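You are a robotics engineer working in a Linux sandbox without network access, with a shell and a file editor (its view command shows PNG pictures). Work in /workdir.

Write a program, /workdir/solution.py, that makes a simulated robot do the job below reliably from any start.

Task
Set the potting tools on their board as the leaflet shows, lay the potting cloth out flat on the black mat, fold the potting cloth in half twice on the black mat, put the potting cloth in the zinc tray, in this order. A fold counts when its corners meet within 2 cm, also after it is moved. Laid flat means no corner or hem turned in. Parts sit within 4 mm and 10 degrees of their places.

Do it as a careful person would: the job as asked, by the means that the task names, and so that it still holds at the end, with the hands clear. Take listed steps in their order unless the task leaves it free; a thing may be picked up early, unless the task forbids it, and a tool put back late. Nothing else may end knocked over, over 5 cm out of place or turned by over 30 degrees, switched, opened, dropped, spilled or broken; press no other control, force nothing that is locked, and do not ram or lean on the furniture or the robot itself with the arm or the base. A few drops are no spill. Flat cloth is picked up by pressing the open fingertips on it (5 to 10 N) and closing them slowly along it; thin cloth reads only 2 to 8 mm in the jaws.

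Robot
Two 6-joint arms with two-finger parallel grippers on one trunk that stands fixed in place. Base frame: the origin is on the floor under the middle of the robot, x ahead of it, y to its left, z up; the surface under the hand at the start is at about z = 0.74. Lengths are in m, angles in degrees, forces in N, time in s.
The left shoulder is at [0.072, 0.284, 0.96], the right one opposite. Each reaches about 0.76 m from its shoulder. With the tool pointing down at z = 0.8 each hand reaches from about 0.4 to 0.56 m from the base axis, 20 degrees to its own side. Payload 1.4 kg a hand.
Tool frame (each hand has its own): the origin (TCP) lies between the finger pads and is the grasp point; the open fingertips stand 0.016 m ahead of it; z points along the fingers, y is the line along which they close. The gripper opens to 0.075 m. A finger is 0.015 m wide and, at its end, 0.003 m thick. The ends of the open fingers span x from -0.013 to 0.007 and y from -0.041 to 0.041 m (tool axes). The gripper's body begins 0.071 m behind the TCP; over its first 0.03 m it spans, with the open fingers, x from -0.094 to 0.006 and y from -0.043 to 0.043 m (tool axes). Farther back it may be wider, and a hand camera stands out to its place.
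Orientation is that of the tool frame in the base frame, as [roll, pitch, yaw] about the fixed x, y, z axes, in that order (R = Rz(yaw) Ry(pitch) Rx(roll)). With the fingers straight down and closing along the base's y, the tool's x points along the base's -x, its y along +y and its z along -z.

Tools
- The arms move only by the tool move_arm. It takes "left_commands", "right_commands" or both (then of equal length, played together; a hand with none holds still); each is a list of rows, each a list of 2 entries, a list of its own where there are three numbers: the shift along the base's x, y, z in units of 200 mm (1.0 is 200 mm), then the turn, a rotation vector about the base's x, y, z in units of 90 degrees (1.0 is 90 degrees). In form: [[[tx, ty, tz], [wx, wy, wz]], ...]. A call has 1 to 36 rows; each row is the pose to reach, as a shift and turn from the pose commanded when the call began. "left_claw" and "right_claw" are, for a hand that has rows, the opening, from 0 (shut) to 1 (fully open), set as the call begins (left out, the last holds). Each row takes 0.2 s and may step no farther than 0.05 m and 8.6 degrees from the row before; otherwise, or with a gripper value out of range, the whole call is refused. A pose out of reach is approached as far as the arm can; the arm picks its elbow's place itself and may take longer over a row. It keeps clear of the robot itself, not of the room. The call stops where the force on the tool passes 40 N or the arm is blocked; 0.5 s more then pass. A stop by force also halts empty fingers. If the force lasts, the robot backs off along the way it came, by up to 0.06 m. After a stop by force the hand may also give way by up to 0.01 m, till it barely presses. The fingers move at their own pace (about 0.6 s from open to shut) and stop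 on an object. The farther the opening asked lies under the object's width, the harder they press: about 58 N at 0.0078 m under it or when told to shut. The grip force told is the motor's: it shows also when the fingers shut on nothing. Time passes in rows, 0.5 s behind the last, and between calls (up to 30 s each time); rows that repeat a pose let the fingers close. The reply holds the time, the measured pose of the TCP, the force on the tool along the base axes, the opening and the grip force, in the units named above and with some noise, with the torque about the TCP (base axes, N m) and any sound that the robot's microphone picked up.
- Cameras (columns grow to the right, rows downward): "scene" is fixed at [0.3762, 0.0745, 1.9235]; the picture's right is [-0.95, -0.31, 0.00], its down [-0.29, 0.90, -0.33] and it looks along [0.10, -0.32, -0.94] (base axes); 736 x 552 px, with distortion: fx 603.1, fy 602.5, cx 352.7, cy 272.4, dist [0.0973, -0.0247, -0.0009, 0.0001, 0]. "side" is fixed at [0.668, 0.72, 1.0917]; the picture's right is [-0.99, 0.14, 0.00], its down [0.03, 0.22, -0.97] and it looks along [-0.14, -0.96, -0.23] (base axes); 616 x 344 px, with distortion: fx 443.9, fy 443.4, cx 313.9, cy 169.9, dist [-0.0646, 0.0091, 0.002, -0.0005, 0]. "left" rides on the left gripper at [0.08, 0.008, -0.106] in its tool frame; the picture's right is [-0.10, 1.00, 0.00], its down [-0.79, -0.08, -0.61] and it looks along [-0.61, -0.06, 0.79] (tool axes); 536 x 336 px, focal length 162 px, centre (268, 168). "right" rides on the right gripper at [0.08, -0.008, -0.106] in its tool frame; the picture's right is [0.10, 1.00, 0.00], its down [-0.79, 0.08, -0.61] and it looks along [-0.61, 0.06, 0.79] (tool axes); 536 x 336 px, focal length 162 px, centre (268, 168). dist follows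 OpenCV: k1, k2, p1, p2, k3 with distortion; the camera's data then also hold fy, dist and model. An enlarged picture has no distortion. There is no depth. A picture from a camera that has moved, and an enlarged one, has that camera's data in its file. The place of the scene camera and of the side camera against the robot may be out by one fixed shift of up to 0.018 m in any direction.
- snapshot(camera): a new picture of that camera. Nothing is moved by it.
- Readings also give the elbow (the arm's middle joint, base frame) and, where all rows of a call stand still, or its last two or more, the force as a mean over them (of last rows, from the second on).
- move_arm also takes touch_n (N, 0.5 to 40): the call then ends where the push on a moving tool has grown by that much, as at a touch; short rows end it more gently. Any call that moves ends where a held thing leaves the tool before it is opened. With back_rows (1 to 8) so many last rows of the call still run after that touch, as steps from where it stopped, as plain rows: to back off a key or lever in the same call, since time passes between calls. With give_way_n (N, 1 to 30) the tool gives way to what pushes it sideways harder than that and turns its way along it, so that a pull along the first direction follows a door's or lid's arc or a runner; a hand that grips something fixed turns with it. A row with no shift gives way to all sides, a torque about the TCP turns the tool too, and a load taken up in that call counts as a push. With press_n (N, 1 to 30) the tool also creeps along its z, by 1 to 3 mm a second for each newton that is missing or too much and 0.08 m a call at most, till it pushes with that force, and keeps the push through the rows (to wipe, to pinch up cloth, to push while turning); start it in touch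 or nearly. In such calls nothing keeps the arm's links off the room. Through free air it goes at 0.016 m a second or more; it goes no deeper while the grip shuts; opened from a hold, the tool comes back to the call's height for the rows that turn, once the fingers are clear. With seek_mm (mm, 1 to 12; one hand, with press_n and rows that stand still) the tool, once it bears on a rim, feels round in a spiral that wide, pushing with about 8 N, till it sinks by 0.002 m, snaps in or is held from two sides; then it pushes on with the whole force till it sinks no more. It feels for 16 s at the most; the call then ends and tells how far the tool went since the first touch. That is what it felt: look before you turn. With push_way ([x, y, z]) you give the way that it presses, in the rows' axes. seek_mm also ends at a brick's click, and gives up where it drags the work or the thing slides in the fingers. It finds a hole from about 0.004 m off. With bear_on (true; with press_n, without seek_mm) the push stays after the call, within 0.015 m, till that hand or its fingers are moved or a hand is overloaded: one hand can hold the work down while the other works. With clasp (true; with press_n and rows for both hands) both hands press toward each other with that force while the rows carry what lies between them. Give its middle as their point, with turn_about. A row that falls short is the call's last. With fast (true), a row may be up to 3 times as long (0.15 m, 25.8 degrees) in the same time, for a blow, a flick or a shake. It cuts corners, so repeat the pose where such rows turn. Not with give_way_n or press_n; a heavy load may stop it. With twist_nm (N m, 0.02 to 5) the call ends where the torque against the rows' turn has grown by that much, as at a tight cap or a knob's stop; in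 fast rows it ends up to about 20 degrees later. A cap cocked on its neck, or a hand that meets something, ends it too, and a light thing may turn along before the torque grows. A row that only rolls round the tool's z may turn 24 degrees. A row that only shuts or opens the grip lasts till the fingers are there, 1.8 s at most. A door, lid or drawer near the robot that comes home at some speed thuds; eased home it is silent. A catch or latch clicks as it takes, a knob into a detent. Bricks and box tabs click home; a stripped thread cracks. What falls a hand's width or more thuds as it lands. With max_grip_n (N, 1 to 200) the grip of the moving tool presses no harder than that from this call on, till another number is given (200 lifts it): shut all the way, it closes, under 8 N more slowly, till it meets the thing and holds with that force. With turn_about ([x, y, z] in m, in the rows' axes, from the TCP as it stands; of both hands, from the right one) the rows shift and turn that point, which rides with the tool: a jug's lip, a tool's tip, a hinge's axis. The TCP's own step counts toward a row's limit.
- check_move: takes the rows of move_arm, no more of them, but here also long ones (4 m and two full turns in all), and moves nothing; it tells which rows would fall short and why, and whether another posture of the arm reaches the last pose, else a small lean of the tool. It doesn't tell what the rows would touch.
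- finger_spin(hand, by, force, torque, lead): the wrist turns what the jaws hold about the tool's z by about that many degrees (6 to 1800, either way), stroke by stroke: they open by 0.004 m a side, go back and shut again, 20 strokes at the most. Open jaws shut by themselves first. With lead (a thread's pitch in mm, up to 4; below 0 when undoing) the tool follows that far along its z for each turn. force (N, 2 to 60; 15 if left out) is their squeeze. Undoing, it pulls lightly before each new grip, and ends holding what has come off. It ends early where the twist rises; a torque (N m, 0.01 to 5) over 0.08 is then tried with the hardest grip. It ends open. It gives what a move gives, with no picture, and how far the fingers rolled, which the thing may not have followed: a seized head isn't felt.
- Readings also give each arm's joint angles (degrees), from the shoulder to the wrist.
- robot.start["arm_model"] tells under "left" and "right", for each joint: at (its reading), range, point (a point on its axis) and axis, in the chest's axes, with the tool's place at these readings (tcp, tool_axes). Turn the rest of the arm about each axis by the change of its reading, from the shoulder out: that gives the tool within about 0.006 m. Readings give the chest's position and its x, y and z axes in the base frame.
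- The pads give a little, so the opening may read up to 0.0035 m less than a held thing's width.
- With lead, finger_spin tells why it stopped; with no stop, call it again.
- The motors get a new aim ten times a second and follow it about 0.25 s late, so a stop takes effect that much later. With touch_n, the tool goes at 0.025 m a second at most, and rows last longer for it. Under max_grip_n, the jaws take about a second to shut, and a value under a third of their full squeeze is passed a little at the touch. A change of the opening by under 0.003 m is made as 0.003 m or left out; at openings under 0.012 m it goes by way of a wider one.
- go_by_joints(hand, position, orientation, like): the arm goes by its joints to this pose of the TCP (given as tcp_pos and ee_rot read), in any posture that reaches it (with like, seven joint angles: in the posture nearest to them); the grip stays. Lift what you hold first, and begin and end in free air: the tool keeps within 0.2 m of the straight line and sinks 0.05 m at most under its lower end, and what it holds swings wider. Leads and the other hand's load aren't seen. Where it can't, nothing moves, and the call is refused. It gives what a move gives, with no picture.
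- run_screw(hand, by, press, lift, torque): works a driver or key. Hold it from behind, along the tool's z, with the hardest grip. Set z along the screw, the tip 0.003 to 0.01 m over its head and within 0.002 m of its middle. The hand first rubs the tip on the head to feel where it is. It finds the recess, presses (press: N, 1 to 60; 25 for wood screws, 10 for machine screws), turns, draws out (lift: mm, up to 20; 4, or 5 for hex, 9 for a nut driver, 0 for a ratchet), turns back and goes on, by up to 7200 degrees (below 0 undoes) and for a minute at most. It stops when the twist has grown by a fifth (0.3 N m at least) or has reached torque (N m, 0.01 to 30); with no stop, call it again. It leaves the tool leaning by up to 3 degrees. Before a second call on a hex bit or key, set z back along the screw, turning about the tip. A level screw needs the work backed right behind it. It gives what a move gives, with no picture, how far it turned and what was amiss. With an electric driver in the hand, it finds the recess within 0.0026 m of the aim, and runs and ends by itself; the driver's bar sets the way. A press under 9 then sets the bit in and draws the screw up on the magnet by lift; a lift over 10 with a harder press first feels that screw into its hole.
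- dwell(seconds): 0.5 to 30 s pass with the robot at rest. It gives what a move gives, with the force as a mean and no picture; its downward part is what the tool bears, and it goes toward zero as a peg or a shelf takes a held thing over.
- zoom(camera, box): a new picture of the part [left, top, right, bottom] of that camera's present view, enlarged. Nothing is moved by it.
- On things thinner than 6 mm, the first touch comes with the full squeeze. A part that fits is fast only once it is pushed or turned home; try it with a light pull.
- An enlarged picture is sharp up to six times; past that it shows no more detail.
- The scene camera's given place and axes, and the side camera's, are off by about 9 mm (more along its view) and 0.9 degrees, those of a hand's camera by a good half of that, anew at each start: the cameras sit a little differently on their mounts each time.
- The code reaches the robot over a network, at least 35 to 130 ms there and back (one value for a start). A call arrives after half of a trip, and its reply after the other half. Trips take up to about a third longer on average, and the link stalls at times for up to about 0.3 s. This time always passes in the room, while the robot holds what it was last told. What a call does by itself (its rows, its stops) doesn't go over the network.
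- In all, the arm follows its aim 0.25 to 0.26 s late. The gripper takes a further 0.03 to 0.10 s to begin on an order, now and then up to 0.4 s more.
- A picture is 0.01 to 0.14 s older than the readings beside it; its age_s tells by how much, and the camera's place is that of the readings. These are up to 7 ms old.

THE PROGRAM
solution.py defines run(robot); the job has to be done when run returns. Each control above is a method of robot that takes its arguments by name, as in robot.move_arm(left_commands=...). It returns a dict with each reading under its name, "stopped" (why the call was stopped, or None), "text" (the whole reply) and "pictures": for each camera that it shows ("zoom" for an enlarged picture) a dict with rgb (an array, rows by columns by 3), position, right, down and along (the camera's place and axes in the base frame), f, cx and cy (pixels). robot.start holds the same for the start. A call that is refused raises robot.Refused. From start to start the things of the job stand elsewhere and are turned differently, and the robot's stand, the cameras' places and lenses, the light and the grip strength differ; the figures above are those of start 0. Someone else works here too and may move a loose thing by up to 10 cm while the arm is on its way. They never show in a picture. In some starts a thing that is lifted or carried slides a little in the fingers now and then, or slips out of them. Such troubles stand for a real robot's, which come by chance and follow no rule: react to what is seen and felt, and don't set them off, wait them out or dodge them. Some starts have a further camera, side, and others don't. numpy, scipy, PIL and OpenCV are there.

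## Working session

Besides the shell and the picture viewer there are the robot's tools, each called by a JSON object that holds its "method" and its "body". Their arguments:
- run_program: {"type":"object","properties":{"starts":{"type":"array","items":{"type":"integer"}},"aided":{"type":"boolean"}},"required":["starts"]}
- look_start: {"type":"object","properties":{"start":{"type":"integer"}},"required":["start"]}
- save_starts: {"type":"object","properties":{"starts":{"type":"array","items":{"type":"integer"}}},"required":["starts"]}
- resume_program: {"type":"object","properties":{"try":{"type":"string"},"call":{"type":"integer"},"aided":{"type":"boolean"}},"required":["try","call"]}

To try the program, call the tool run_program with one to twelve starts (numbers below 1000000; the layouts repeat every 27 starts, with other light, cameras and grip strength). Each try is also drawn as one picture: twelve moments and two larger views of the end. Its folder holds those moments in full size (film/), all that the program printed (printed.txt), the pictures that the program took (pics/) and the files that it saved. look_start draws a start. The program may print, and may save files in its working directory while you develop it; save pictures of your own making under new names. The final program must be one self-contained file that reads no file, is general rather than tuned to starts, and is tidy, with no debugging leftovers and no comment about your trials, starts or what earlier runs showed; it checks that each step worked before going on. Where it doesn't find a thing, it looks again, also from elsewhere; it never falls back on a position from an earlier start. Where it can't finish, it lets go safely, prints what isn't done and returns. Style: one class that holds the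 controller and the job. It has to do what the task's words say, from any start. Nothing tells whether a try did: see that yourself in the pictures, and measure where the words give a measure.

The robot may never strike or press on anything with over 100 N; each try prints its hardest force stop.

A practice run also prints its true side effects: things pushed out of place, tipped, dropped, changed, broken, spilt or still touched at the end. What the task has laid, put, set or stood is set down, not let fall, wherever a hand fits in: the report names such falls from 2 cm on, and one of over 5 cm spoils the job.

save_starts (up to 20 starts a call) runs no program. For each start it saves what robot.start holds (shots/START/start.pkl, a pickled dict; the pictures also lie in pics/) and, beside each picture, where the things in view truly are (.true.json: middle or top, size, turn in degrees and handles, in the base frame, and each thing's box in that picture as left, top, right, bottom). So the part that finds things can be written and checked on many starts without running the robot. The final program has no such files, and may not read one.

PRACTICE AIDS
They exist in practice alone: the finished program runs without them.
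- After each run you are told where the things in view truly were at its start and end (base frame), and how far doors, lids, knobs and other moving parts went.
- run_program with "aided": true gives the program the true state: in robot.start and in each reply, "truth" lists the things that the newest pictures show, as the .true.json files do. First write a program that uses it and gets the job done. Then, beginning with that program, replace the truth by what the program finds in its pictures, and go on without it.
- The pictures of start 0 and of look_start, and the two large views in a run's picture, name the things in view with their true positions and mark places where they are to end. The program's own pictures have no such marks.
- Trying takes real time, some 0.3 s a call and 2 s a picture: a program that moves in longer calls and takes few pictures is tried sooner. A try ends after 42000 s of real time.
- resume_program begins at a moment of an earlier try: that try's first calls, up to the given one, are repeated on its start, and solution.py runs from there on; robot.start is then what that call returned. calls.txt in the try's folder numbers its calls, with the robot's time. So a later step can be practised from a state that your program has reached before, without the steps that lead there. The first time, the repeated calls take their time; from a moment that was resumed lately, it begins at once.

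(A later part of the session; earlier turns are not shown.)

```bash
cd /workdir
cat src/k_items.py
```

```text
    # ------------------------------------------------------------ finding the potting tools

    def floor_under(self, points):
        inside = [distance_to(solid(T, (*half, 1.0)), points) < 0 for T, half in ((self.board, BOARD_HALF), (self.tray, TRAY_HALF))]
        return np.select(inside, [BOARD_Z, TRAY_Z], MAT_Z - 0.001)

    def hidden_by_items(self, cam, skip=None):
        mask = cam.covered.astype(np.uint8)
        for item in KIT:
            if item is not skip and item.name in self.poses:
                for part in item.parts:
                    paint_hull(mask, cam, apply(self.poses[item.name], part.points))
        return cv2.dilate(mask, np.ones((5, 5), np.uint8))

    def fit_board(self, cam, board, spread, reaches, about=np.eye(4)):
        """Fits the board's pose to a picture; the spread is of its turn and shift about a place on it."""
        hidden = self.hidden_by_items(cam)

        def moved(v):
            return nudged(board @ about, v) @ inverse(about)

        fit = fit_outlines(lambda v: [(cam, moved(v), lambda: board_edges(cam, moved(v)), hidden)], spread, reaches, tolerance=1.3)
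        fit.pose = moved(fit.v)
        return fit

    def track_furniture(self, cam, ours=False):
        """Follows the board and the tray in a scene picture; where someone else has put them is their place from then on."""
        level, before = [1e-5, 1e-5, 0.03, 0.01, 0.01, 1e-5], {"board": self.board, "tray": self.tray}
        fit = self.fit_board(cam, self.board, level, (6, 3, 2))
        if fit.share < 0.6:
            board = find_board(cam)[0]
            fit = fit if board is None else max(fit, self.fit_board(cam, board, level, (6, 3, 2)), key=lambda f: f.good)
        log('   board share %.2f' % fit.share, np.round((fit.pose - self.board)[:2, 3] * 1e3, 1))  # DEV
        self.board = fit.pose
        self.poses.update({item.name: self.board @ item.seat for item in KIT if item.name in self.seated})
        tray, score = find_tray(cam, self.tray)
        log('   tray score %.2f' % score, np.round((tray - self.tray)[:2, 3] * 1e3, 1))  # DEV
        self.tray = tray
        for name, T in before.items():
            shift = (getattr(self, name) - T)[:3, 3]
            self.homes[name] = shifted(self.homes.get(name, T), shift * (norm(shift) > 0.035 and not ours))

    def map_ground(self, cam):
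        """Maps how far each place round the mat lies from anything but bare mat or table, and boxes the heaped cloth."""
        grid = box_grid(self.mat[:2, 3], (0.6, 0.6), 0.01, MAT_Z)
        pixels = project(cam, grid).reshape(121, 121, 2)
        on_mat = (distance_to(solid(self.mat, (*MAT_HALF + 0.01, 1.0)), grid) < 0).reshape(121, 121)
        bare = np.maximum(sample(likeness(cam, "mat"), pixels) * on_mat, sample(likeness(cam, "table"), pixels)) > 0.4
        bare = ndimage.binary_closing(bare) & ((self.floor_under(grid) < MAT_Z) & (apply(inverse(self.table_frame()), grid)[:, 0] < 0.27)).reshape(121, 121)
        self.ground = NS(origin=grid[0, :2], room=ndimage.distance_transform_edt(bare) * 0.01)
        view, self.heap = self.look_at_cloth(), []
        if view is not None:
            middle, size, angle = cv2.minAreaRect(view.outline.astype(np.float32))
            self.heap = [solid(flat_pose(*middle, MAT_Z, math.radians(angle)), (*np.maximum(np.array(size) / 2 - inset, 0), height), 0.04)
                         for inset, height in ((0.04, 0.04), (0.07, 0.075))]

    def search_area(self, middle):
        """An enlarged scene picture round a place, without the look-alikes on leaflet and tags, and the places in it."""
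        places = box_grid(middle, (0.2, 0.2), 0.004)
        places[:, 2] = self.floor_under(places)
        cam = self.zoom_on("scene", box_corners([*middle, TABLE_Z + 0.06], [0.21, 0.21, 0.06]))
        mask, leaflet = cam.covered.astype(np.uint8), self.furniture()["leaflet"][0]
        paint_hull(mask, cam, apply(leaflet.T, box_corners([0, 0, 0], leaflet.half * [0.3, 0.9, 0.8])))
        for y in TAGS.values():
            paint_hull(mask, cam, apply(self.board, box_corners([TAG_X, y, 0], [*TAG_HALF + 0.002, 0])))
        rim = np.min([distance_to(s, places) for s in self.furniture()["tray"]], 0)
        return cover(cam, mask), places[(np.abs(apply(inverse(self.table_frame()), places)[:, 0] - 0.1) < 0.35) & (rim > 0.013)]

    def locate(self, item, areas):
        """Seeks an item where it last was, else all over the table; areas holds the pictures taken so far."""
        def area(middle):
            key = tuple(middle[:2].round(3))
            areas[key] = areas.get(key) or self.search_area(middle[:2])
            return areas[key]

        seen = item.name in self.poses
        known = self.poses.pop(item.name, pose(self.poses.get("squeeze bottle", self.tray)[:3, :3], self.tray[:3, 3]))
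        first = {TRAY_Z: self.tray, BOARD_Z: self.board}.get(float(self.floor_under(known[:3, 3])), known)[:3, 3]
        best = seek_item(area(first)[0], item, box_grid(known[:2, 3], (0.008, 0.008), 0.004, known[2, 3]), known) if seen else None
        if best: log('   stay', item.name, '%.2f' % best.quality, np.round((best.pose - known)[:3, 3] * 1e3), round(math.degrees(wrap(heading(best.pose[:, 0]) - heading(known[:, 0])))), dev_miss(self, item, best.pose))  # DEV
        if best is None or best.quality < (0.3 if item.name in self.seated else 0.47):
            tiles = apply(self.table_frame(), box_grid((0.1, 0), (0.15, 0.72), 0.33))
            taken = [s for name, parts in self.item_solids().items() for s in parts if name in areas["found"] | self.seated]
            taken += [solid(P, (0, 0, 1), 0.02) for name, P in self.decoys if name == item.name]
            for middle in [first, *sorted(tiles, key=lambda p: norm(p - known[:3, 3]))]:
                cam, places = area(middle)
                free = np.min([distance_to(s, places) for s in taken] + [np.ones(len(places))], 0) > 0.006
                fit = seek_item(cam, item, places[free] + item.rest * UP, known)
                log('   seek', item.name, fit and '%.2f %.2f' % (fit.quality, fit.share), dev_miss(self, item, fit and fit.pose))  # DEV
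                best = fit if fit and (best is None or fit.quality > best.quality) else best
                if best and best.quality > 0.56:
                    break
            if best is None or best.quality < 0.42:
                self.decoys = [d for d in self.decoys if d[0] != item.name]
                return
        self.poses[item.name] = best.pose
        areas["found"].add(item.name)

    def review(self):
        """Looks over the whole table: board, tray, free ground, and which items are in their seats."""
        self.park()
        cam = self.picture("scene")
        self.track_furniture(cam)
        areas = {"found": set()}
        for item in sorted(KIT, key=lambda item: {"grey": 0, "pale": 2}.get(item.parts[0].colour, 1)):
            self.locate(item, areas)
            shift, twist = pose_change(self.board @ item.seat, self.poses.get(item.name, self.tray))
            if norm(shift) < (0.007 if item.name in self.seated else 0.003) and norm(twist) < 0.14:
                self.seated.add(item.name)
                self.poses[item.name] = self.board @ item.seat
            else:
                self.seated.discard(item.name)
        self.map_ground(cam)

    def look_at_item(self, hand, item):
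        """An item's pose as a hand's camera sees it near where it is expected, or None."""
        P = self.poses[item.name]
        for reach in (0.005, 0.014):
            cam = self.zoom_on(hand, apply(P, item.bulk)[:, None] + box_corners([0, 0, 0], 3 * reach + 0.003))
            fit = spot_item(cam, item, P, [0.004, 0.004, 0.002 if item.upright else 9 * reach, reach, reach, 0.002])
            log('   look', hand, '%.2f %.2f' % (fit.quality, fit.share), np.round((fit.pose - P)[:3, 3] * 1e3, 1), dev_miss(self, item, fit.pose)); dev_pic(self, 'look', cam, item, fit.pose)  # DEV
            if fit.quality > (0.45 if item.parts[0].colour == "pale" else 0.34):
                return flat_pose(*fit.pose[:3, 3], heading(fit.pose[:, 0]))
        return None

    def look_in_hand(self, hand, item, grasp):
        """The tool's pose in the frame of the item that it holds, which may have slid in the fingers."""
        T = self.where(hand)
        P, closing = T @ inverse(grasp), unit(T[:3, 1] * [1, 1, 0])
        cam = develop(self.zoom_on(hand, apply(P, item.bulk)[:, None] + box_corners([0, 0, 0], 0.014)), self.gains[hand])
        axes = np.array([np.cross(closing, UP), closing, UP]).T
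        fit = spot_item(cam, squashed(item, grasp[:3, 1], self.gap(hand)), P, [0.005, 0.07, 0.008, 0.003, 0.0007, 0.005], axes)
        log('   in hand %.2f %.2f' % (fit.quality, fit.share), np.round(pose_change(P, fit.pose) @ axes * [[1e3], [57.3]], 1).tolist(), dev_miss(self, item, fit.pose)); dev_pic(self, 'held', cam, item, fit.pose)  # DEV
        self.poses[item.name] = fit.pose if fit.quality > 0.36 else P
        return inverse(self.poses[item.name]) @ T

    def look_at_seat(self, hand, item):
        """The pose of an item's seat as a hand's camera sees it, or None if the board is not where it was."""
        cam = self.picture(hand)
        fit = self.fit_board(cam, self.board, [0.008, 0.008, 0.015, 0.005, 0.005, 0.003], (10, 6, 3, 2), item.seat)
        log('   seat %.2f %d' % (fit.share, fit.good), np.round(fit.v * np.repeat([57.3, 1e3], 3), 1), 'sd', np.round(np.sqrt(np.diag(fit.covariance))[3:] * 1e3, 1)); dev_pic(self, 'board', cam, item, fit.pose)  # DEV
        return fit.pose @ item.seat if fit.share > 0.45 else None

    def sits_well(self, hand, item):
        """Whether a hand's camera shows an item in its seat."""
        seat = self.look_at_seat(hand, item)
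        if seat is None:
            return False
        cam = self.zoom_on(hand, apply(seat, item.bulk)[:, None] + box_corners([0, 0, 0], 0.015))
        fit = spot_item(cam, item, seat, [0.02, 0.02, 0.002 if item.upright else 0.03, 0.004, 0.004, 0.0015])
        miss = pose_change(seat, fit.pose)
        log('   sits %.2f %.2f' % (fit.quality, fit.share), np.round(miss @ seat[:3, :3] * [[1e3], [57.3]], 1).tolist(), dev_seat(self, item)); dev_pic(self, 'sits', cam, item, fit.pose)  # DEV
        return fit.quality > 0.36 and norm(miss[0, :2]) < 0.005 and miss[0, 2] < 0.004 and norm(miss[1]) < 0.12

    # ------------------------------------------------------------ planning a tool's way

    def eased(self, hand, T, most=0.42):
        """Tool poses that lean outward, about the TCP, as little as brings them well within reach."""
        out = T[:, :3, 3] - SHOULDER[hand]
        axes = np.cross(out, UP) / np.linalg.norm(out[:, :2], axis=1, keepdims=True)
        options = np.tile(T, (5, 1, 1, 1))
        for option, lean in zip(options, np.linspace(0, most, 5)):
            option[:, :3, :3] = Rotation.from_rotvec(lean * axes).as_matrix() @ T[:, :3, :3]
        ease = np.minimum(self.angles_for(hand, options)[1], 0.2) - 0.02 * np.arange(5)[:, None]
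        return options[ease.argmax(0), np.arange(len(T))]

    def hover_over(self, hand, T):
        """Where a hand waits before it goes down to tool poses."""
        return self.eased(hand, (pose(p=0.05 * UP) @ T @ STAND_OFF).reshape(-1, 4, 4)).reshape(T.shape)

    def access_cost(self, hand, item, places, grasps):
        """What it costs a hand to come to an item and to leave it, for item poses that stand on one level."""
        T, floor = places @ grasps, self.floor_under(places[0, :3, 3])
        lifted = self.eased(hand, pose(p=0.04 * UP) @ T, item.sway)
        stations = np.concatenate([T, T @ blend(np.eye(4), STAND_OFF, 0.5), T @ STAND_OFF, self.hover_over(hand, T), lifted])
        slack, room = self.pose_quality(hand, stations, item.opening, (item.name, "table", OTHER[hand], "board" * int(floor == BOARD_Z)))
        body = hand_balls(item.opening)
        body = body[body[:, 2] < -0.025]
        slack, room = slack.reshape(5, -1).min(0), room.reshape(5, -1).min(0)
        room = np.minimum(room, (placed(T, body[:, :3])[..., 2] - body[:, 3]).min(1) - floor - 0.004)
        reach = np.linalg.norm(T[:, :2, 3] - SHOULDER[hand][:2], axis=1)
        return ((1.5 if item.upright else 5) * (1 + T[:, 2, 2]) + 4 * np.maximum(reach - 0.5, 0) + 5 * np.maximum(0.25 - slack, 0)
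                + 100 * np.maximum(0.02 - room, 0) + 50 * ((slack < 0.03) | (room < 0.001)))

    def best_tilts(self, hand, item, P, grasps, dislike=12):
        """For each grasp, the cost of access to an item's pose, and that pose rolled as suits the hand best."""
        cost = self.access_cost(hand, item, np.repeat(P @ item.tilts, len(grasps), 0), np.tile(grasps, (len(item.tilts), 1, 1)))
        cost = cost.reshape(-1, len(grasps)) + dislike * item.tilts[:, 2, 1, None] ** 2
        return cost.min(0), P @ item.tilts[cost.argmin(0)]

    def plan_lift(self, hand, item, A, B, grasp):
        """Tool poses that swing an item from over one pose to over another, round or over what stands between; and their cost."""
        out = np.array([A, B])[:, :2, 3] - SHOULDER[hand][:2]
        bearing, radius = np.arctan2(out[:, 1], out[:, 0]), np.linalg.norm(out, axis=1)
        spin = np.diff(bearing + wrap(np.array([heading((P @ grasp)[:, 1]) for P in (A, B)]) - math.pi / 2 - bearing))[0]
        s = np.pad(np.linspace(0, 1, 2 + int(max(norm(out[1] - out[0]) / 0.035, abs(spin) / 0.2))), 3, "edge")
        turns = np.array([pose(turn(spin * x * UP)) @ blend(A, pose(turn(-spin * UP)) @ B, x) for x in s])

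        def tools(steps, detours):
            P, at = turns[steps], np.interp(s[steps], (0, 1), bearing)
            xy = SHOULDER[hand][:2] + ((np.interp(s[steps], (0, 1), radius) + detours[:, 0]) * [np.cos(at), np.sin(at)]).T
            P[:, :3, 3] = lift_to(xy, LIFT_Z + item.rest + detours[:, 1])
            return self.eased(hand, P @ grasp, item.sway), np.linalg.norm(xy[:, None] - SHOULDER[hand][:2] - out, axis=2).min(1)

        for detours in (DETOURS[:1], DETOURS):
            T, from_end = tools(np.repeat(np.arange(len(s)), len(detours)), np.tile(detours, (len(s), 1)))
            slack, room = self.pose_quality(hand, T, item.width, (item.name, OTHER[hand]), balls_at(apply(inverse(grasp), item.bulk), 0.002))
            wanted = np.minimum(0.004 + 0.3 * from_end, 0.018)
            costs = (np.maximum(0.15 - slack, 0) + 60 * np.maximum(wanted - room, 0) + 50 * (room < 0.4 * wanted)).reshape(len(s), -1)
            if costs.sum() < 0.1:
                break
        route, cost = cheapest_route(costs + detours[:, 1], detours)
        chosen = ndimage.gaussian_filter1d(detours[route], 0.6, axis=0)
        chosen[[0, -1]] = 0
        moves = np.r_[True, (np.abs(np.diff(np.column_stack([s, chosen]), axis=0)) > 1e-3).any(1)]
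        return list(tools(np.nonzero(moves)[0], chosen[moves])[0]), cost

    def relay_places(self, item):
        """Poses in which an item can be set down on free ground, and their costs."""
        spots = lift_to(self.ground.origin + 0.01 * np.argwhere(self.ground.room[::3, ::3] > 0.035) * 3, MAT_Z + item.rest)
        spots = spots[np.max([np.linalg.norm(spots - SHOULDER[h], axis=1) for h in HANDS], 0) < 0.72]
        S = level_poses(spots, np.radians(np.arange(0, 360, 20)))
        room = map_value(self.ground, self.ground.room, placed(S, item.bulk[::3])).min(1, initial=1)
        return S[room > 0.015], 25 * np.maximum(0.06 - room[room > 0.015], 0)

    def easiest_grasps(self, hand, S, grasps, ends, costs):
        """For each of the poses, which grasp looks easiest between there and its end pose, and a rough cost of that."""
        best = np.argsort(costs)[:14]
        T = S[:, None] @ grasps[best]
        q, slack = self.angles_for(hand, T)
        slack = np.minimum(slack, self.angles_for(hand, pose(p=0.08 * UP) @ T)[1])
        swing = np.abs(q - self.angles_for(hand, ends[best] @ grasps[best])[0]) @ [0.5, 0.3, 0.3, 0.1, 0.3, 0.15]
        cost = costs[best] + swing + 5 * np.maximum(0.25 - slack, 0) + 50 * (slack < 0.03)
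        return best[cost.argmin(1)], cost.min(1)

    def plan_move(self, item, holder=None, grasp=None, relay_cost=2.0):
        """The best next move of an item: into its seat, or to a place from where it can be brought there; or None."""
        P, seat = self.poses[item.name], self.board @ item.seat
        grasps = item.grasps if holder is None else grasp[None]
        takes = {h: self.best_tilts(h, item, P, grasps) for h in HANDS} if holder is None else {holder: (np.zeros(1), P[None])}
        gives = {h: self.best_tilts(h, item, seat, item.grasps, 50) for h in HANDS}
        moves = []

        def consider(hand, k, target, cost, final):
            if cost < min([m.cost for m in moves] + [50]):
                way, more = self.plan_lift(hand, item, takes[hand][1][k], target, grasps[k])
                moves.append(NS(hand=hand, grasp=grasps[k], start=takes[hand][1][k], target=target, way=way, final=final, cost=cost + more))

        for hand, (cost, _) in takes.items():
            more, ends = gives[hand] if holder is None else self.best_tilts(hand, item, seat, grasps, 50)
            for k in np.argsort(cost + more)[:8]:
                consider(hand, k, ends[k], (cost + more)[k], True)
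        S, ground = self.relay_places(item)
        pairs = [(a, b) for a in takes for b in HANDS if len(S) and takes[a][0].min() + gives[b][0].min() + relay_cost < min([m.cost for m in moves] + [50])]
        for first, second in pairs:
            (i, a), (k, b) = (self.easiest_grasps(first, S, grasps, *takes[first][::-1]), self.easiest_grasps(second, S, item.grasps, *gives[second][::-1]))
            order = np.argsort(a + b + ground)
            order = order[np.sort(np.unique(S[order, :2, 3].round(3), axis=0, return_index=True)[1])][:60]
            cost = (relay_cost + ground[order] + takes[first][0][i[order]] + gives[second][0][k[order]]
                    + self.access_cost(first, item, S[order], grasps[i[order]]) + self.access_cost(second, item, S[order], item.grasps[k[order]]))
            for c, n in sorted(zip(cost, order))[:6]:
                if c < min([m.cost for m in moves] + [50]):
                    consider(first, i[n], S[n], c + self.plan_lift(second, item, S[n], gives[second][1][k[n]], item.grasps[k[n]])[1], False)
        return min((m for m in moves if m.cost < 50), key=lambda m: m.cost, default=None)

    # ------------------------------------------------------------ moving a tool

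    def holds(self, hand, item):
        return abs(self.gap(hand) - item.width + 0.003) < 0.008

    def back_off(self, hand, T):
        """Draws the open hand back from a tool pose and up."""
        return self.follow({hand: [T @ STAND_OFF, self.hover_over(hand, T)]}, 0.03, still=0)

    def feel_floor(self, hand, item, T):
        """Touches the ground beside a flat item; gives the tool pose put right in height, or None if a finger stands on something."""
        P = self.poses[item.name]
        clear = item.rest - GRIP_DEPTH if self.floor_under(P[:3, 3]) < P[2, 3] - 0.006 else 0.0005
        for depth in (clear + 0.007, clear + 0.014):
            self.follow({hand: [shifted(T, -depth * UP)]}, 0.008, free=False)
            sunk = T[2, 3] - self.where(hand)[2, 3]
            if sunk < depth - 0.003:
                break
        log('   floor %.1f of %.1f' % (sunk * 1e3, depth * 1e3), self.reading[hand + '_ft_force'])  # DEV
        return shifted(T, (clear - sunk) * UP) if sunk > clear - 0.008 else None

    def pick_item(self, item, move):
        """Looks at an item from close by and grips it; gives the tool's pose in the item's frame, or None."""
        hand, tilt = move.hand, inverse(self.poses[item.name]) @ move.start
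        T = move.start @ move.grasp
        self.travel(hand, self.hover_over(hand, T), item.opening, still=0)
        for _ in range(3):
            self.follow({hand: [T @ STAND_OFF]}, 0.03, still=3)
            P = self.look_at_item(hand, item)
            if P is None or self.access_cost(hand, item, (P @ tilt)[None], move.grasp[None])[0] > 50:
                self.follow({hand: [self.hover_over(hand, T)]}, 0.03, still=0)
                if P is None:
                    self.decoys.append((item.name, self.poses.pop(item.name)))
                else:
                    self.poses[item.name] = P
                return None
            change, self.poses[item.name] = pose_change(self.poses[item.name], P), P
            T = P @ tilt @ move.grasp
            if norm(change[0]) < 0.012 and norm(change[1]) < 0.1:
                break
        near = T @ pose(p=-(0.035 if item.upright else 0.02) * UP)
        stopped = self.follow({hand: [near]}, 0.02)
        self.settle(hand, near, 0.0015, 2)
        goal = None if stopped else T if item.upright else self.feel_floor(hand, item, T)
        if goal is not None and not self.follow({hand: [goal]}, 0.01):
            self.settle(hand, goal, 0.002 if item.upright else 0.0012, 2)
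            reached = self.where(hand)
            self.work_jaws([hand], 0, 2, max_grip_n=item.force)
            log('   grip', hand, self.gap(hand), np.round(pose_change(goal, reached) @ T[:3, :3] * [[1e3], [57.3]], 1).tolist())  # DEV
            if self.holds(hand, item):
                return move.grasp @ pose(p=(inverse(goal) @ reached)[:3, 3] * [1, 0, 1])
        self.work_jaws([hand], item.opening)
        self.back_off(hand, T)
        return None

    def lower_item(self, hand, item, T):
        """Lowers the held item until it rests; tells whether it came down as far as this tool pose."""
        above = shifted(T, (0.018 if item.upright else 0.012) * UP)
        self.follow({hand: [above]}, 0.015)
        self.settle(hand, above, 0.0012, 5)
        log('   above', np.round(pose_change(above, self.where(hand)) * [[1e3], [57.3]], 1).tolist())  # DEV
        self.follow({hand: [shifted(T, -0.005 * UP)]}, 0.007, free=False, still=2)
        log('   down', np.round(pose_change(T, self.where(hand)) * [[1e3], [57.3]], 1).tolist(), self.reading[hand + '_ft_force'])  # DEV
        left = self.where(hand)[:3, 3] - T[:3, 3]
        return left[2] < 0.0055 if item.upright else left[2] < 0.0025 or (left[2] < 0.007 and norm(left[:2]) < 0.0025)

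    def deliver(self, item, move, grasp):
        """Carries the held item where the move takes it and sets it down there; False if it is lost on the way."""
        hand = move.hand
        for _ in range(3):
            for way, step, still in (move.way[:1], 0.015, 1), (move.way[1:], 0.04, 4):
                if self.holds(hand, item):
                    self.follow({hand: way}, step, still=still)
                    self.poses[item.name] = self.where(hand) @ inverse(grasp)
            if not self.holds(hand, item):
                log('   LOST', self.gap(hand))  # DEV
                self.follow({hand: [shifted(self.where(hand), 0.06 * UP)]}, 0.03, still=0)
                return False
            for _ in range(3):
                grasp = self.look_in_hand(hand, item, grasp)
                seat = self.look_at_seat(hand, item) if move.final else None
                if move.final and seat is None:
                    break
                target = seat @ inverse(self.board @ item.seat) @ move.target if move.final else move.target
                T = target @ grasp
                if self.lower_item(hand, item, T) or not move.final:
                    self.release(hand, item, target, T, move.final)
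                    return True
                self.follow({hand: [shifted(T, 0.025 * UP)]}, 0.015, still=3)
            self.track_furniture(self.picture("scene"))
            move = self.plan_move(item, hand, grasp) or move
        self.lower_item(hand, item, move.target @ grasp)
        self.release(hand, item, move.target, move.target @ grasp, move.final)
        return True

    def release(self, hand, item, target, T, final):
        self.work_jaws([hand], item.opening)
        self.poses[item.name] = flat_pose(*target[:3, 3], heading(target[:, 0]))
        self.follow({hand: [T @ pose(p=-0.02 * UP)]}, 0.01, still=0)
        self.follow({hand: [T @ STAND_OFF]}, 0.025, still=3 * final)
        if final and self.sits_well(hand, item):
            self.seated.add(item.name)
        self.follow({hand: [self.hover_over(hand, T)]}, 0.03, still=0)

    def set_tools(self):
        """Brings each item into its seat, by way of a place on the table where no one hand reaches both."""
        tries, relays, item = dict.fromkeys([i.name for i in KIT], 0), 0, None
        while True:
            if item is None:
                self.review()
                item = next((i for i in KIT if i.name not in self.seated and tries[i.name] < 9), None)
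                if item is None:
                    return len(self.seated) == len(KIT)
            tries[item.name] += 1
            move = self.plan_move(item, relay_cost=2.0 + 2 * relays) if item.name in self.poses else None
            log('MOVE', item.name, move and dev_move(move), 't %.0f' % self.reading['clock'])  # DEV
            self.park([h for h in HANDS if move is None or h != move.hand])
            grasp = move and self.pick_item(item, move)
            relayed = grasp is not None and self.deliver(item, move, grasp) and not move.final
            if move and move.final: log('=====', item.name, item.name in self.seated, dev_seat(self, item))  # DEV
            item, relays = (item, relays + 1) if relayed else (None, 0)
```

```bash
cd /workdir && cat src/m_room.py src/d_space.py exp/ilib.py
```

```text
    # ------------------------------------------------------------ making room on the mat

    def intrusion(self, T, half):
        """How far the board or the tray, at this pose, reaches onto the mat from its side."""
        P = apply(inverse(self.table_frame()) @ T, box_outline((0, 0), half, 0.005)[0])
        return MAT_HALF[1] - (np.sign(P[:, 1].mean()) * P[np.abs(P[:, 0]) < MAT_HALF[0] - 0.01, 1]).min(initial=1)

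    def off_table(self, T, half):
        """How far the board or the tray, at this pose, is from standing safely on the table, in sight and clear of the leaflet."""
        x, y, _ = apply(inverse(self.table_frame()), T[:3, 3])
        outline, scene = apply(T, box_outline((0, 0), half, 0.02)[0]), moved_camera(self.scene, self.scene_pose)
        leaflet = distance_to(self.furniture()["leaflet"][0], outline).min()
        return max(0.0, -0.15 - x, abs(y) - 0.6, 0.01 - leaflet) + 0.1 * max(0.85 - in_view(scene, project(scene, outline)).mean(), 0)

    def haul(self, hand, start, by):
        """Moves the tool on against a load, with the motors leading by as much as the joints trail; tells whether it got there."""
        lead, count = np.zeros(6), math.ceil(norm(by) / 0.012)
        for s in np.minimum(np.arange(1, count + 4) / count, 1):
            goal = shifted(start, s * np.asarray(by))
            q = self.angles_for(hand, goal)[0]
            stopped, miss = self.play({hand: [q + lead]}), norm(pose_change(self.where(hand), goal)[0])
            if stopped or miss > 0.04 or (s == 1 and miss < 0.003):
                break
            lead += 0.7 * (q - self.motor_angles(hand) - self.errors[hand][6:12] * self.sense[hand])
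        log('   haul', hand, np.round(np.asarray(by) * 1e3), 'miss %.1f' % (miss * 1e3), np.degrees(lead).round(1), self.reading[hand + '_ft_force'])  # DEV
        return miss < 0.006

    def plan_shove(self, by, aside=0.0):
        """How shut fingers push the board by a shift, along a line through its middle or a little aside of that."""
        way, best = unit(by), NS(cost=math.inf, by=by)
        local = way @ self.board[:3, :2]
        k = np.argmax(np.abs(local) / BOARD_HALF)
        normal, depth = self.board[:3, k] * np.sign(local[k]), BOARD_HALF[k] / abs(local[k])
        if abs(local[k]) < 0.88 or abs(aside - depth * local[1 - k]) > BOARD_HALF[1 - k] - 0.025:
            return best
        point, balls = lift_to(self.board[:3, 3] - depth * way + aside * self.board[:3, 1 - k], MAT_Z + 0.006), hand_balls(0.0)
        for hand in HANDS:
            T = tip_poses(turn(heading(point - SHOULDER[hand]) * UP) @ STANCES, point)
            T = T[T[:, 2, 2] < -0.55]
            centres = placed(T, balls[:, :3]) - point
            ahead = np.where(centres[..., 2] + point[2] < BOARD_Z + 0.4 * balls[:, 3], centres @ normal + balls[:, 3], -1)
            contact = centres[np.arange(len(T)), ahead.argmax(1)] + balls[ahead.argmax(1), 3:] * normal
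            T[:, :2, 3] -= (contact + SHOVE_RUN * way)[:, :2]
            slack, room = self.pose_quality(hand, np.concatenate([T, pose(p=0.06 * UP) @ T, pose(p=SHOVE_RUN * way) @ T]), 0.0,
                                            ("table", "board", "heap", OTHER[hand]))
            slack = np.minimum(slack.reshape(3, -1).min(0), self.angles_for(hand, pose(p=by + 0.02 * way) @ T)[1])
            room = room.reshape(3, -1).min(0)
            cost = (1 + T[:, 2, 2] + 40 * ahead.max(1) + 4 * np.maximum(0.25 - slack, 0) + 60 * np.maximum(0.03 - room, 0)
                    + 3 * (1 - abs(local[k])) + 60 * abs(aside) + 50 * ((slack < 0.04) | (room < 0.012)))
            if cost.min() < best.cost:
                best = NS(cost=float(cost.min()), hand=hand, pose=T[cost.argmin()], by=by)
        return best

    def shove(self, plan):
        hand = plan.hand
        self.travel(hand, shifted(plan.pose, 0.07 * UP), 0.0, still=3)
        fit = self.fit_board(self.picture("scene"), self.board, [1e-5, 1e-5, 0.03, 0.01, 0.01, 1e-5], (6, 3, 2))
        log('   shove', hand, np.round(plan.by * 1e3), 'cost %.1f' % plan.cost, 'lean %.0f' % np.degrees(np.arccos(-plan.pose[2, 2])), 'share %.2f' % fit.share, fit.good)  # DEV
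        if fit.share > 0.5 and not self.follow({hand: [plan.pose]}, 0.015):
            self.haul(hand, plan.pose, plan.by + SHOVE_RUN * unit(plan.by))
            self.regain_aim(hand)
        back = shifted(self.where(hand), -0.012 * unit(plan.by))
        self.follow({hand: [back, shifted(back, 0.07 * UP)]}, 0.02, still=0)
        self.park()
        self.track_furniture(self.picture("scene"), ours=True)

    def plan_board_return(self):
        """The easiest push that brings the board back to about where it stood."""
        back = self.strayed("board")
        ends = [0.028 * np.r_[direction(heading(back) + a), 0] for a in np.radians(np.arange(105, 256, 25))]
        for asides in ((0.0,), (0.0, 0.025, -0.025)):
            plan = min((self.plan_shove(back + end, aside) for end in ends for aside in asides), key=lambda p: p.cost + 5 * norm(p.by))
            if plan.cost < 2:
                break
        return plan

    def plan_board_aside(self):
        """The best push of the empty board off the mat: a short one, or one that can be undone when it is full."""
        board, poses, options = self.board, self.poses, []

        def unfit(T):
            seats = np.array([(T @ item.seat)[:3, 3] for item in KIT])
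            reach = np.linalg.norm((seats - SHOULDER["left"])[:, :2], axis=1) - [0.62 if item.upright else 0.65 for item in KIT]
            cramped = 0.08 - distance_to(solid(pose(p=PLATFORM[0]), PLATFORM[1] + UP), seats).min()
            return 30 * max(self.intrusion(T, BOARD_HALF) - 0.015, 0) + 100 * self.off_table(T, BOARD_HALF) + 60 * max(*reach, cramped, 0)

        for a, length in itertools.product(np.radians(np.arange(-60, 61, 7.5)), np.arange(0.018, 0.16, 0.0075)):
            by = length * np.r_[direction(heading(self.table_frame()[:, 1]) + a), 0]
            far = norm((shifted(board, by) - self.homes["board"])[:2, 3]) > STRAY
            if not far or self.intrusion(shifted(board, by), BOARD_HALF) > 0.008:
                options.append((unfit(shifted(board, by)) + 4 * length + 0.3 * far, far, by))
        for _, far, by in sorted((o for o in options if o[0] < unfit(board) - 0.2), key=lambda o: o[0]):
            plan = self.plan_shove(by)
            if plan.cost < 50 and far:
                self.board = shifted(board, by + 0.01 * unit(by))
                self.poses = {item.name: self.board @ item.seat for item in KIT}
                plan.cost += 50 * (self.plan_board_return().cost > 1.9)
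                self.board, self.poses = board, poses
            if plan.cost < 50:
                return plan
        return None

    def clear_board(self):
        for _ in range(3):
            plan = self.plan_board_aside()
            if plan is None:
                break
            self.shove(plan)

    def drag_tray(self, by):
        """Takes the tray by the rim that faces the mat, lifts that over the mat's edge and draws the tray by a shift."""
        options = []
        for hand, (k, sign), aside in itertools.product(HANDS, itertools.product((0, 1), (1, -1)), (0, 0.03, -0.03, 0.07, -0.07)):
            normal = sign * self.tray[:3, k]
            if normal @ self.table_frame()[:3, 1] > 0.45:
                point = self.tray[:3, 3] + normal * (TRAY_HALF[k] - 0.002) + aside * self.tray[:3, 1 - k]
                T, cost = self.pinch_options(hand, point, heading(normal), RIM_GAP, 0.0, [pose(p=by)], TRAY_Z + 0.003)
                options.append((cost.min() + 12 * abs(aside) + 6 * (1 - abs(normal @ unit(by))), hand, T[cost.argmin()]))
        cost, hand, T = min(options, key=lambda o: o[0])
        log('   drag tray', hand, np.round(by * 1e3), 'cost %.1f' % cost)  # DEV
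        if cost < 50:
            self.travel(hand, shifted(T, 0.06 * UP), RIM_GAP, still=3)
            if norm((find_tray(self.picture("scene"), self.tray)[0] - self.tray)[:2, 3]) < 0.02 and not self.follow({hand: [T]}, 0.012):
                self.settle(hand, T, 0.002, 2)
                self.work_jaws([hand], 0, 2, max_grip_n=45)
                log('   rim', self.gap(hand), np.round((self.where(hand) - T)[:3, 3] * 1e3, 1))  # DEV
                if 0.001 < self.gap(hand) < 0.008:
                    start = self.where(hand)
                    self.haul(hand, start, 0.008 * UP)
                    self.haul(hand, shifted(start, 0.008 * UP), by)
                    self.follow({hand: [shifted(self.where(hand), -0.008 * UP)]}, 0.005, free=False)
            self.let_go([hand], RIM_GAP)
        self.park()
        self.track_furniture(self.picture("scene"), ours=True)

    def clear_tray(self):
        """Draws the empty tray away until the cloth has room between it and the board."""
        F = self.table_frame()
        for _ in range(3):
            wanted = min(-0.015, 0.02 - self.intrusion(self.board, BOARD_HALF) - 0.03)
            if self.intrusion(self.tray, TRAY_HALF) < wanted + 0.025:
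                break
            shifts = [length * sign * self.tray[:3, k] for k, sign in itertools.product((0, 1), (1, -1)) for length in np.arange(0.02, 0.2, 0.01)
                      if sign * self.tray[:3, k] @ F[:3, 1] < -0.45]
            self.drag_tray(min(shifts, key=lambda by: 5 * max(self.intrusion(shifted(self.tray, by), TRAY_HALF) - wanted, 0)
                               + norm(by) + 20 * self.off_table(shifted(self.tray, by), TRAY_HALF)))

    def strayed(self, name):
        return (self.homes[name] - getattr(self, name))[:3, 3] * [1, 1, 0]

    def return_furniture(self):
        """Puts tray and board back where they stood; tells whether both are there."""
        for _ in range(4):
            if norm(self.strayed("tray")) > STRAY - 0.012:
                self.drag_tray(self.strayed("tray"))
        for _ in range(5):
            plan = norm(self.strayed("board")) > STRAY + 0.004 and self.plan_board_return()
            if plan and plan.cost < 50:
                self.shove(plan)
        return max(norm(self.strayed(name)) for name in self.homes) < 0.05


# ---------------------------------------------------------------- free space

STRAY, SHOVE_RUN, RIM_GAP = 0.041, 0.012, 0.034


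def solid(T, half, radius=0.0):
    """A box with this pose and half size, grown sideways by a radius; with no width it is a cylinder."""
    return NS(T=T, half=np.asarray(half, float), radius=radius)


def distance_to(s, points):
    d = np.abs((points - s.T[:3, 3]) @ s.T[:3, :3]) - s.half
    x, y, z = d[..., 0], d[..., 1], d[..., 2]
    side = np.hypot(np.maximum(x, 0), np.maximum(y, 0)) + np.minimum(np.maximum(x, y), 0) - s.radius
    return np.hypot(np.maximum(side, 0), np.maximum(z, 0)) + np.minimum(np.maximum(side, z), 0)


def hand_balls(gap):
    """Balls (x, y, z, radius) that fill out a gripper with this opening, its wrist and its camera, in the tool frame."""
    balls = []
    for s, (z, back, thick) in itertools.product((1, -1), FINGER):
        r = thick / 2
        xs = np.linspace(back + r, 0.007 - r, math.ceil((0.007 - back) / max(0.012, thick)) + 1)
        balls += [(x, s * (gap / 2 + r), z - r * (z > 0.01), r) for x in xs]
    balls += [(x, y, -0.073, 0.014) for x in np.linspace(-0.083, -0.005, 4) for y in np.linspace(-0.033, 0.033, 4)]
    balls += [(-0.044, 0, z, 0.033) for z in (-0.1, -0.13)] + [(-0.088, 0, -0.1, 0.02), (*WRIST_IN_TOOL, 0.052)]
    return np.array(balls + [(x, 0, -0.12, 0.013) for x in (0.0, 0.025, 0.05, 0.07)] + [(0.093, 0, -0.117, 0.024)])


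def arm_balls(hand, q):
    """Centres (... x n x 3) and radii of balls along the upper arm, the forearm and the wrist link."""
    joints = arm_joints(hand, q)
    centres = [joints[..., i, :] * (1 - s) + joints[..., i + 1, :] * s
               for i, s in ((0, 0.4), (0, 0.7), (1, 0), (1, 0.2), (1, 0.4), (1, 0.6), (1, 0.8), (2, 0), (2, 0.5))]
    return np.stack(centres, -2), np.array([0.04, 0.04, 0.055, 0.055, 0.05, 0.045, 0.045, 0.045, 0.045])


def placed(T, points):
    """The points under each of the poses (m x n x 3)."""
    return points @ np.swapaxes(T[..., :3, :3], -1, -2) + T[..., None, :3, 3]


def least_distance(solids, centres, radii):
    """For each of m sets of balls, the least distance to any of the solids, up to 5 cm."""
    least = np.full(len(centres), 0.05)
    middle = centres.mean(1)
    size = np.linalg.norm(centres - middle[:, None], axis=2).max(1) + radii.max()
    for s in solids:
        near = distance_to(s, middle) - size < least
        if near.any():
            least[near] = np.minimum(least[near], (distance_to(s, centres[near]) - radii).min(1))
    return least


# Tool axes for an arm that points along x: every roll, with leans outward and to either side.
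STANCES = np.array([turn([side, 0, 0]) @ hand_axes(yaw, lean, 0.0) for yaw in np.radians(np.arange(-112, 113, 14))
                    for lean in np.radians(np.arange(-24, 101, 8)) for side in np.radians([-22, 0, 22])])
NEAR_TURNS = np.array([turn([side, 0, 0]) @ turn([0, lean, 0]) for lean in np.radians(np.arange(-48, 49, 6))
                       for side in np.radians([-12, 0, 12])])


def hinge_turns(hinge):
    """Turns of a tool that holds a crease: wide ones about the crease, and small ones about the other two axes."""
    y = np.array([0.0, 1.0, 0.0])
    return np.array([turn(tilt * hinge) @ turn(twist * y) @ turn(skew * np.cross(hinge, y)) for tilt in np.radians(np.arange(-60, 61, 7.5))
                     for twist in np.radians(np.arange(-24, 25, 8)) for skew in np.radians([-10, 0, 10])])


def crowding(apart):
    """The cost of bringing the two arms this near to each other."""
    return 30 * np.maximum(0.045 - apart, 0) + 100 * (apart < 0.012)


def tip_poses(R, points):
    """Tool poses with these axes that put the fingertips at the points."""
    T = np.tile(np.eye(4), (len(R), 1, 1))
    T[:, :3, :3], T[:, :3, 3] = R, points - R @ FINGERTIP
    return T


def waypoints(corners, spacing):
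    """The polylines of one or two hands (hands x corners x 3) cut up in step, and each cut's place among the corners."""
    corners = np.asarray(corners, float)
    parts, places = [], []
    for i in range(corners.shape[1] - 1):
        count = math.ceil(np.linalg.norm(corners[:, i + 1] - corners[:, i], axis=1).max() / spacing + 1e-6)
        s = (np.arange(count) + 1) / count
        parts.append(corners[:, i, None] * (1 - s[:, None]) + corners[:, i + 1, None] * s[:, None])
        places.append(i + s)
    return np.concatenate(parts, 1), np.concatenate(places)


def arms_crossing(places):
    """A rough cost for hands at these places (n x 2 for each) that stand in the way of each other's arm."""
    cost = 0.0
    for h in HANDS:
        arm, other = places[h] - SHOULDER[h][:2], places[OTHER[h]] - SHOULDER[h][:2]
        aside = SIDE[h] * (arm[:, 1] * other[:, 0] - arm[:, 0] * other[:, 1]) / np.linalg.norm(arm, axis=1)
        cost = cost + 25 * np.maximum(0.15 - aside, 0) * ((arm * (other - arm)).sum(1) < 0)
    return cost
NAMES={'air blower':'air blower','squeeze bottle':'squeeze bottle','twine spool':'twine spool','powder tub':'sealed powder tub','white fork':'white mini fork','purple dibber':'purple mini dibber','blue brush':'blue mini brush','yellow rake':'yellow mini rake','red spade':'red mini spade'}
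def true_item(it,t):
    x=t[NAMES[it.name]];T=flat_pose(*x['centre'],math.radians(x['yaw']))
    return shifted(T,[0,0,it.rest-x['size'][2]/2]) if it.upright else flat_pose(*x['centre'][:2],x['foot_top_z'][0]+.009,math.radians(x['yaw']))@pose(p=[.039-x['size'][0]/2,0,0])
def dev_miss(j,it,P):
    t=getattr(j.robot,'truth',{})
    if P is None or NAMES[it.name] not in t: return ''
    T=true_item(it,t);return 'err %s %.0f tilt %s'%(np.round((P-T)[:3,3]*1e3).astype(int),math.degrees(wrap(heading(P[:,0])-heading(T[:,0]))),t[NAMES[it.name]].get('tilt'))
def dev_seat(j,it):
    t=getattr(j.robot,'truth',{})
    if 'tool board' not in t or NAMES[it.name] not in t: return ''
    b=t['tool board'];M=inverse(flat_pose(*b['centre'][:2],BOARD_Z,math.radians(b['yaw']))@it.seat)@true_item(it,t)
    return 'TRUE %s %.0f tilt %s'%(np.round(M[:3,3]*1e3,1),math.degrees(heading(M[:,0])),t[NAMES[it.name]].get('tilt'))
def dev_move(m): return '%s %s cost %.1f lean %.0f h %.3f to %s'%(m.hand,'seat' if m.final else 'relay',m.cost,math.degrees(math.asin(-m.grasp[2,0])),max(T[2,3] for T in m.way),m.target[:2,3].round(2))
PICS=[]
def dev_pic(j,kind,cam,it,P):
    if not getattr(j,'keep',0): return
    d=slim(cam);d['rgb']=cv2.imencode('.png',cam.rgb)[1];d['covered']=np.packbits(cam.covered)
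    pickle.dump(dict(kind=kind,cam=d,item=it.name,P=P,truth=dict(j.robot.truth),board=j.board,poses=dict(j.poses),gains=j.gains,tools={h:j.where(h) for h in HANDS}),open('p_%03d_%s.pkl'%(len(PICS),kind),'wb'));PICS.append(kind)
```

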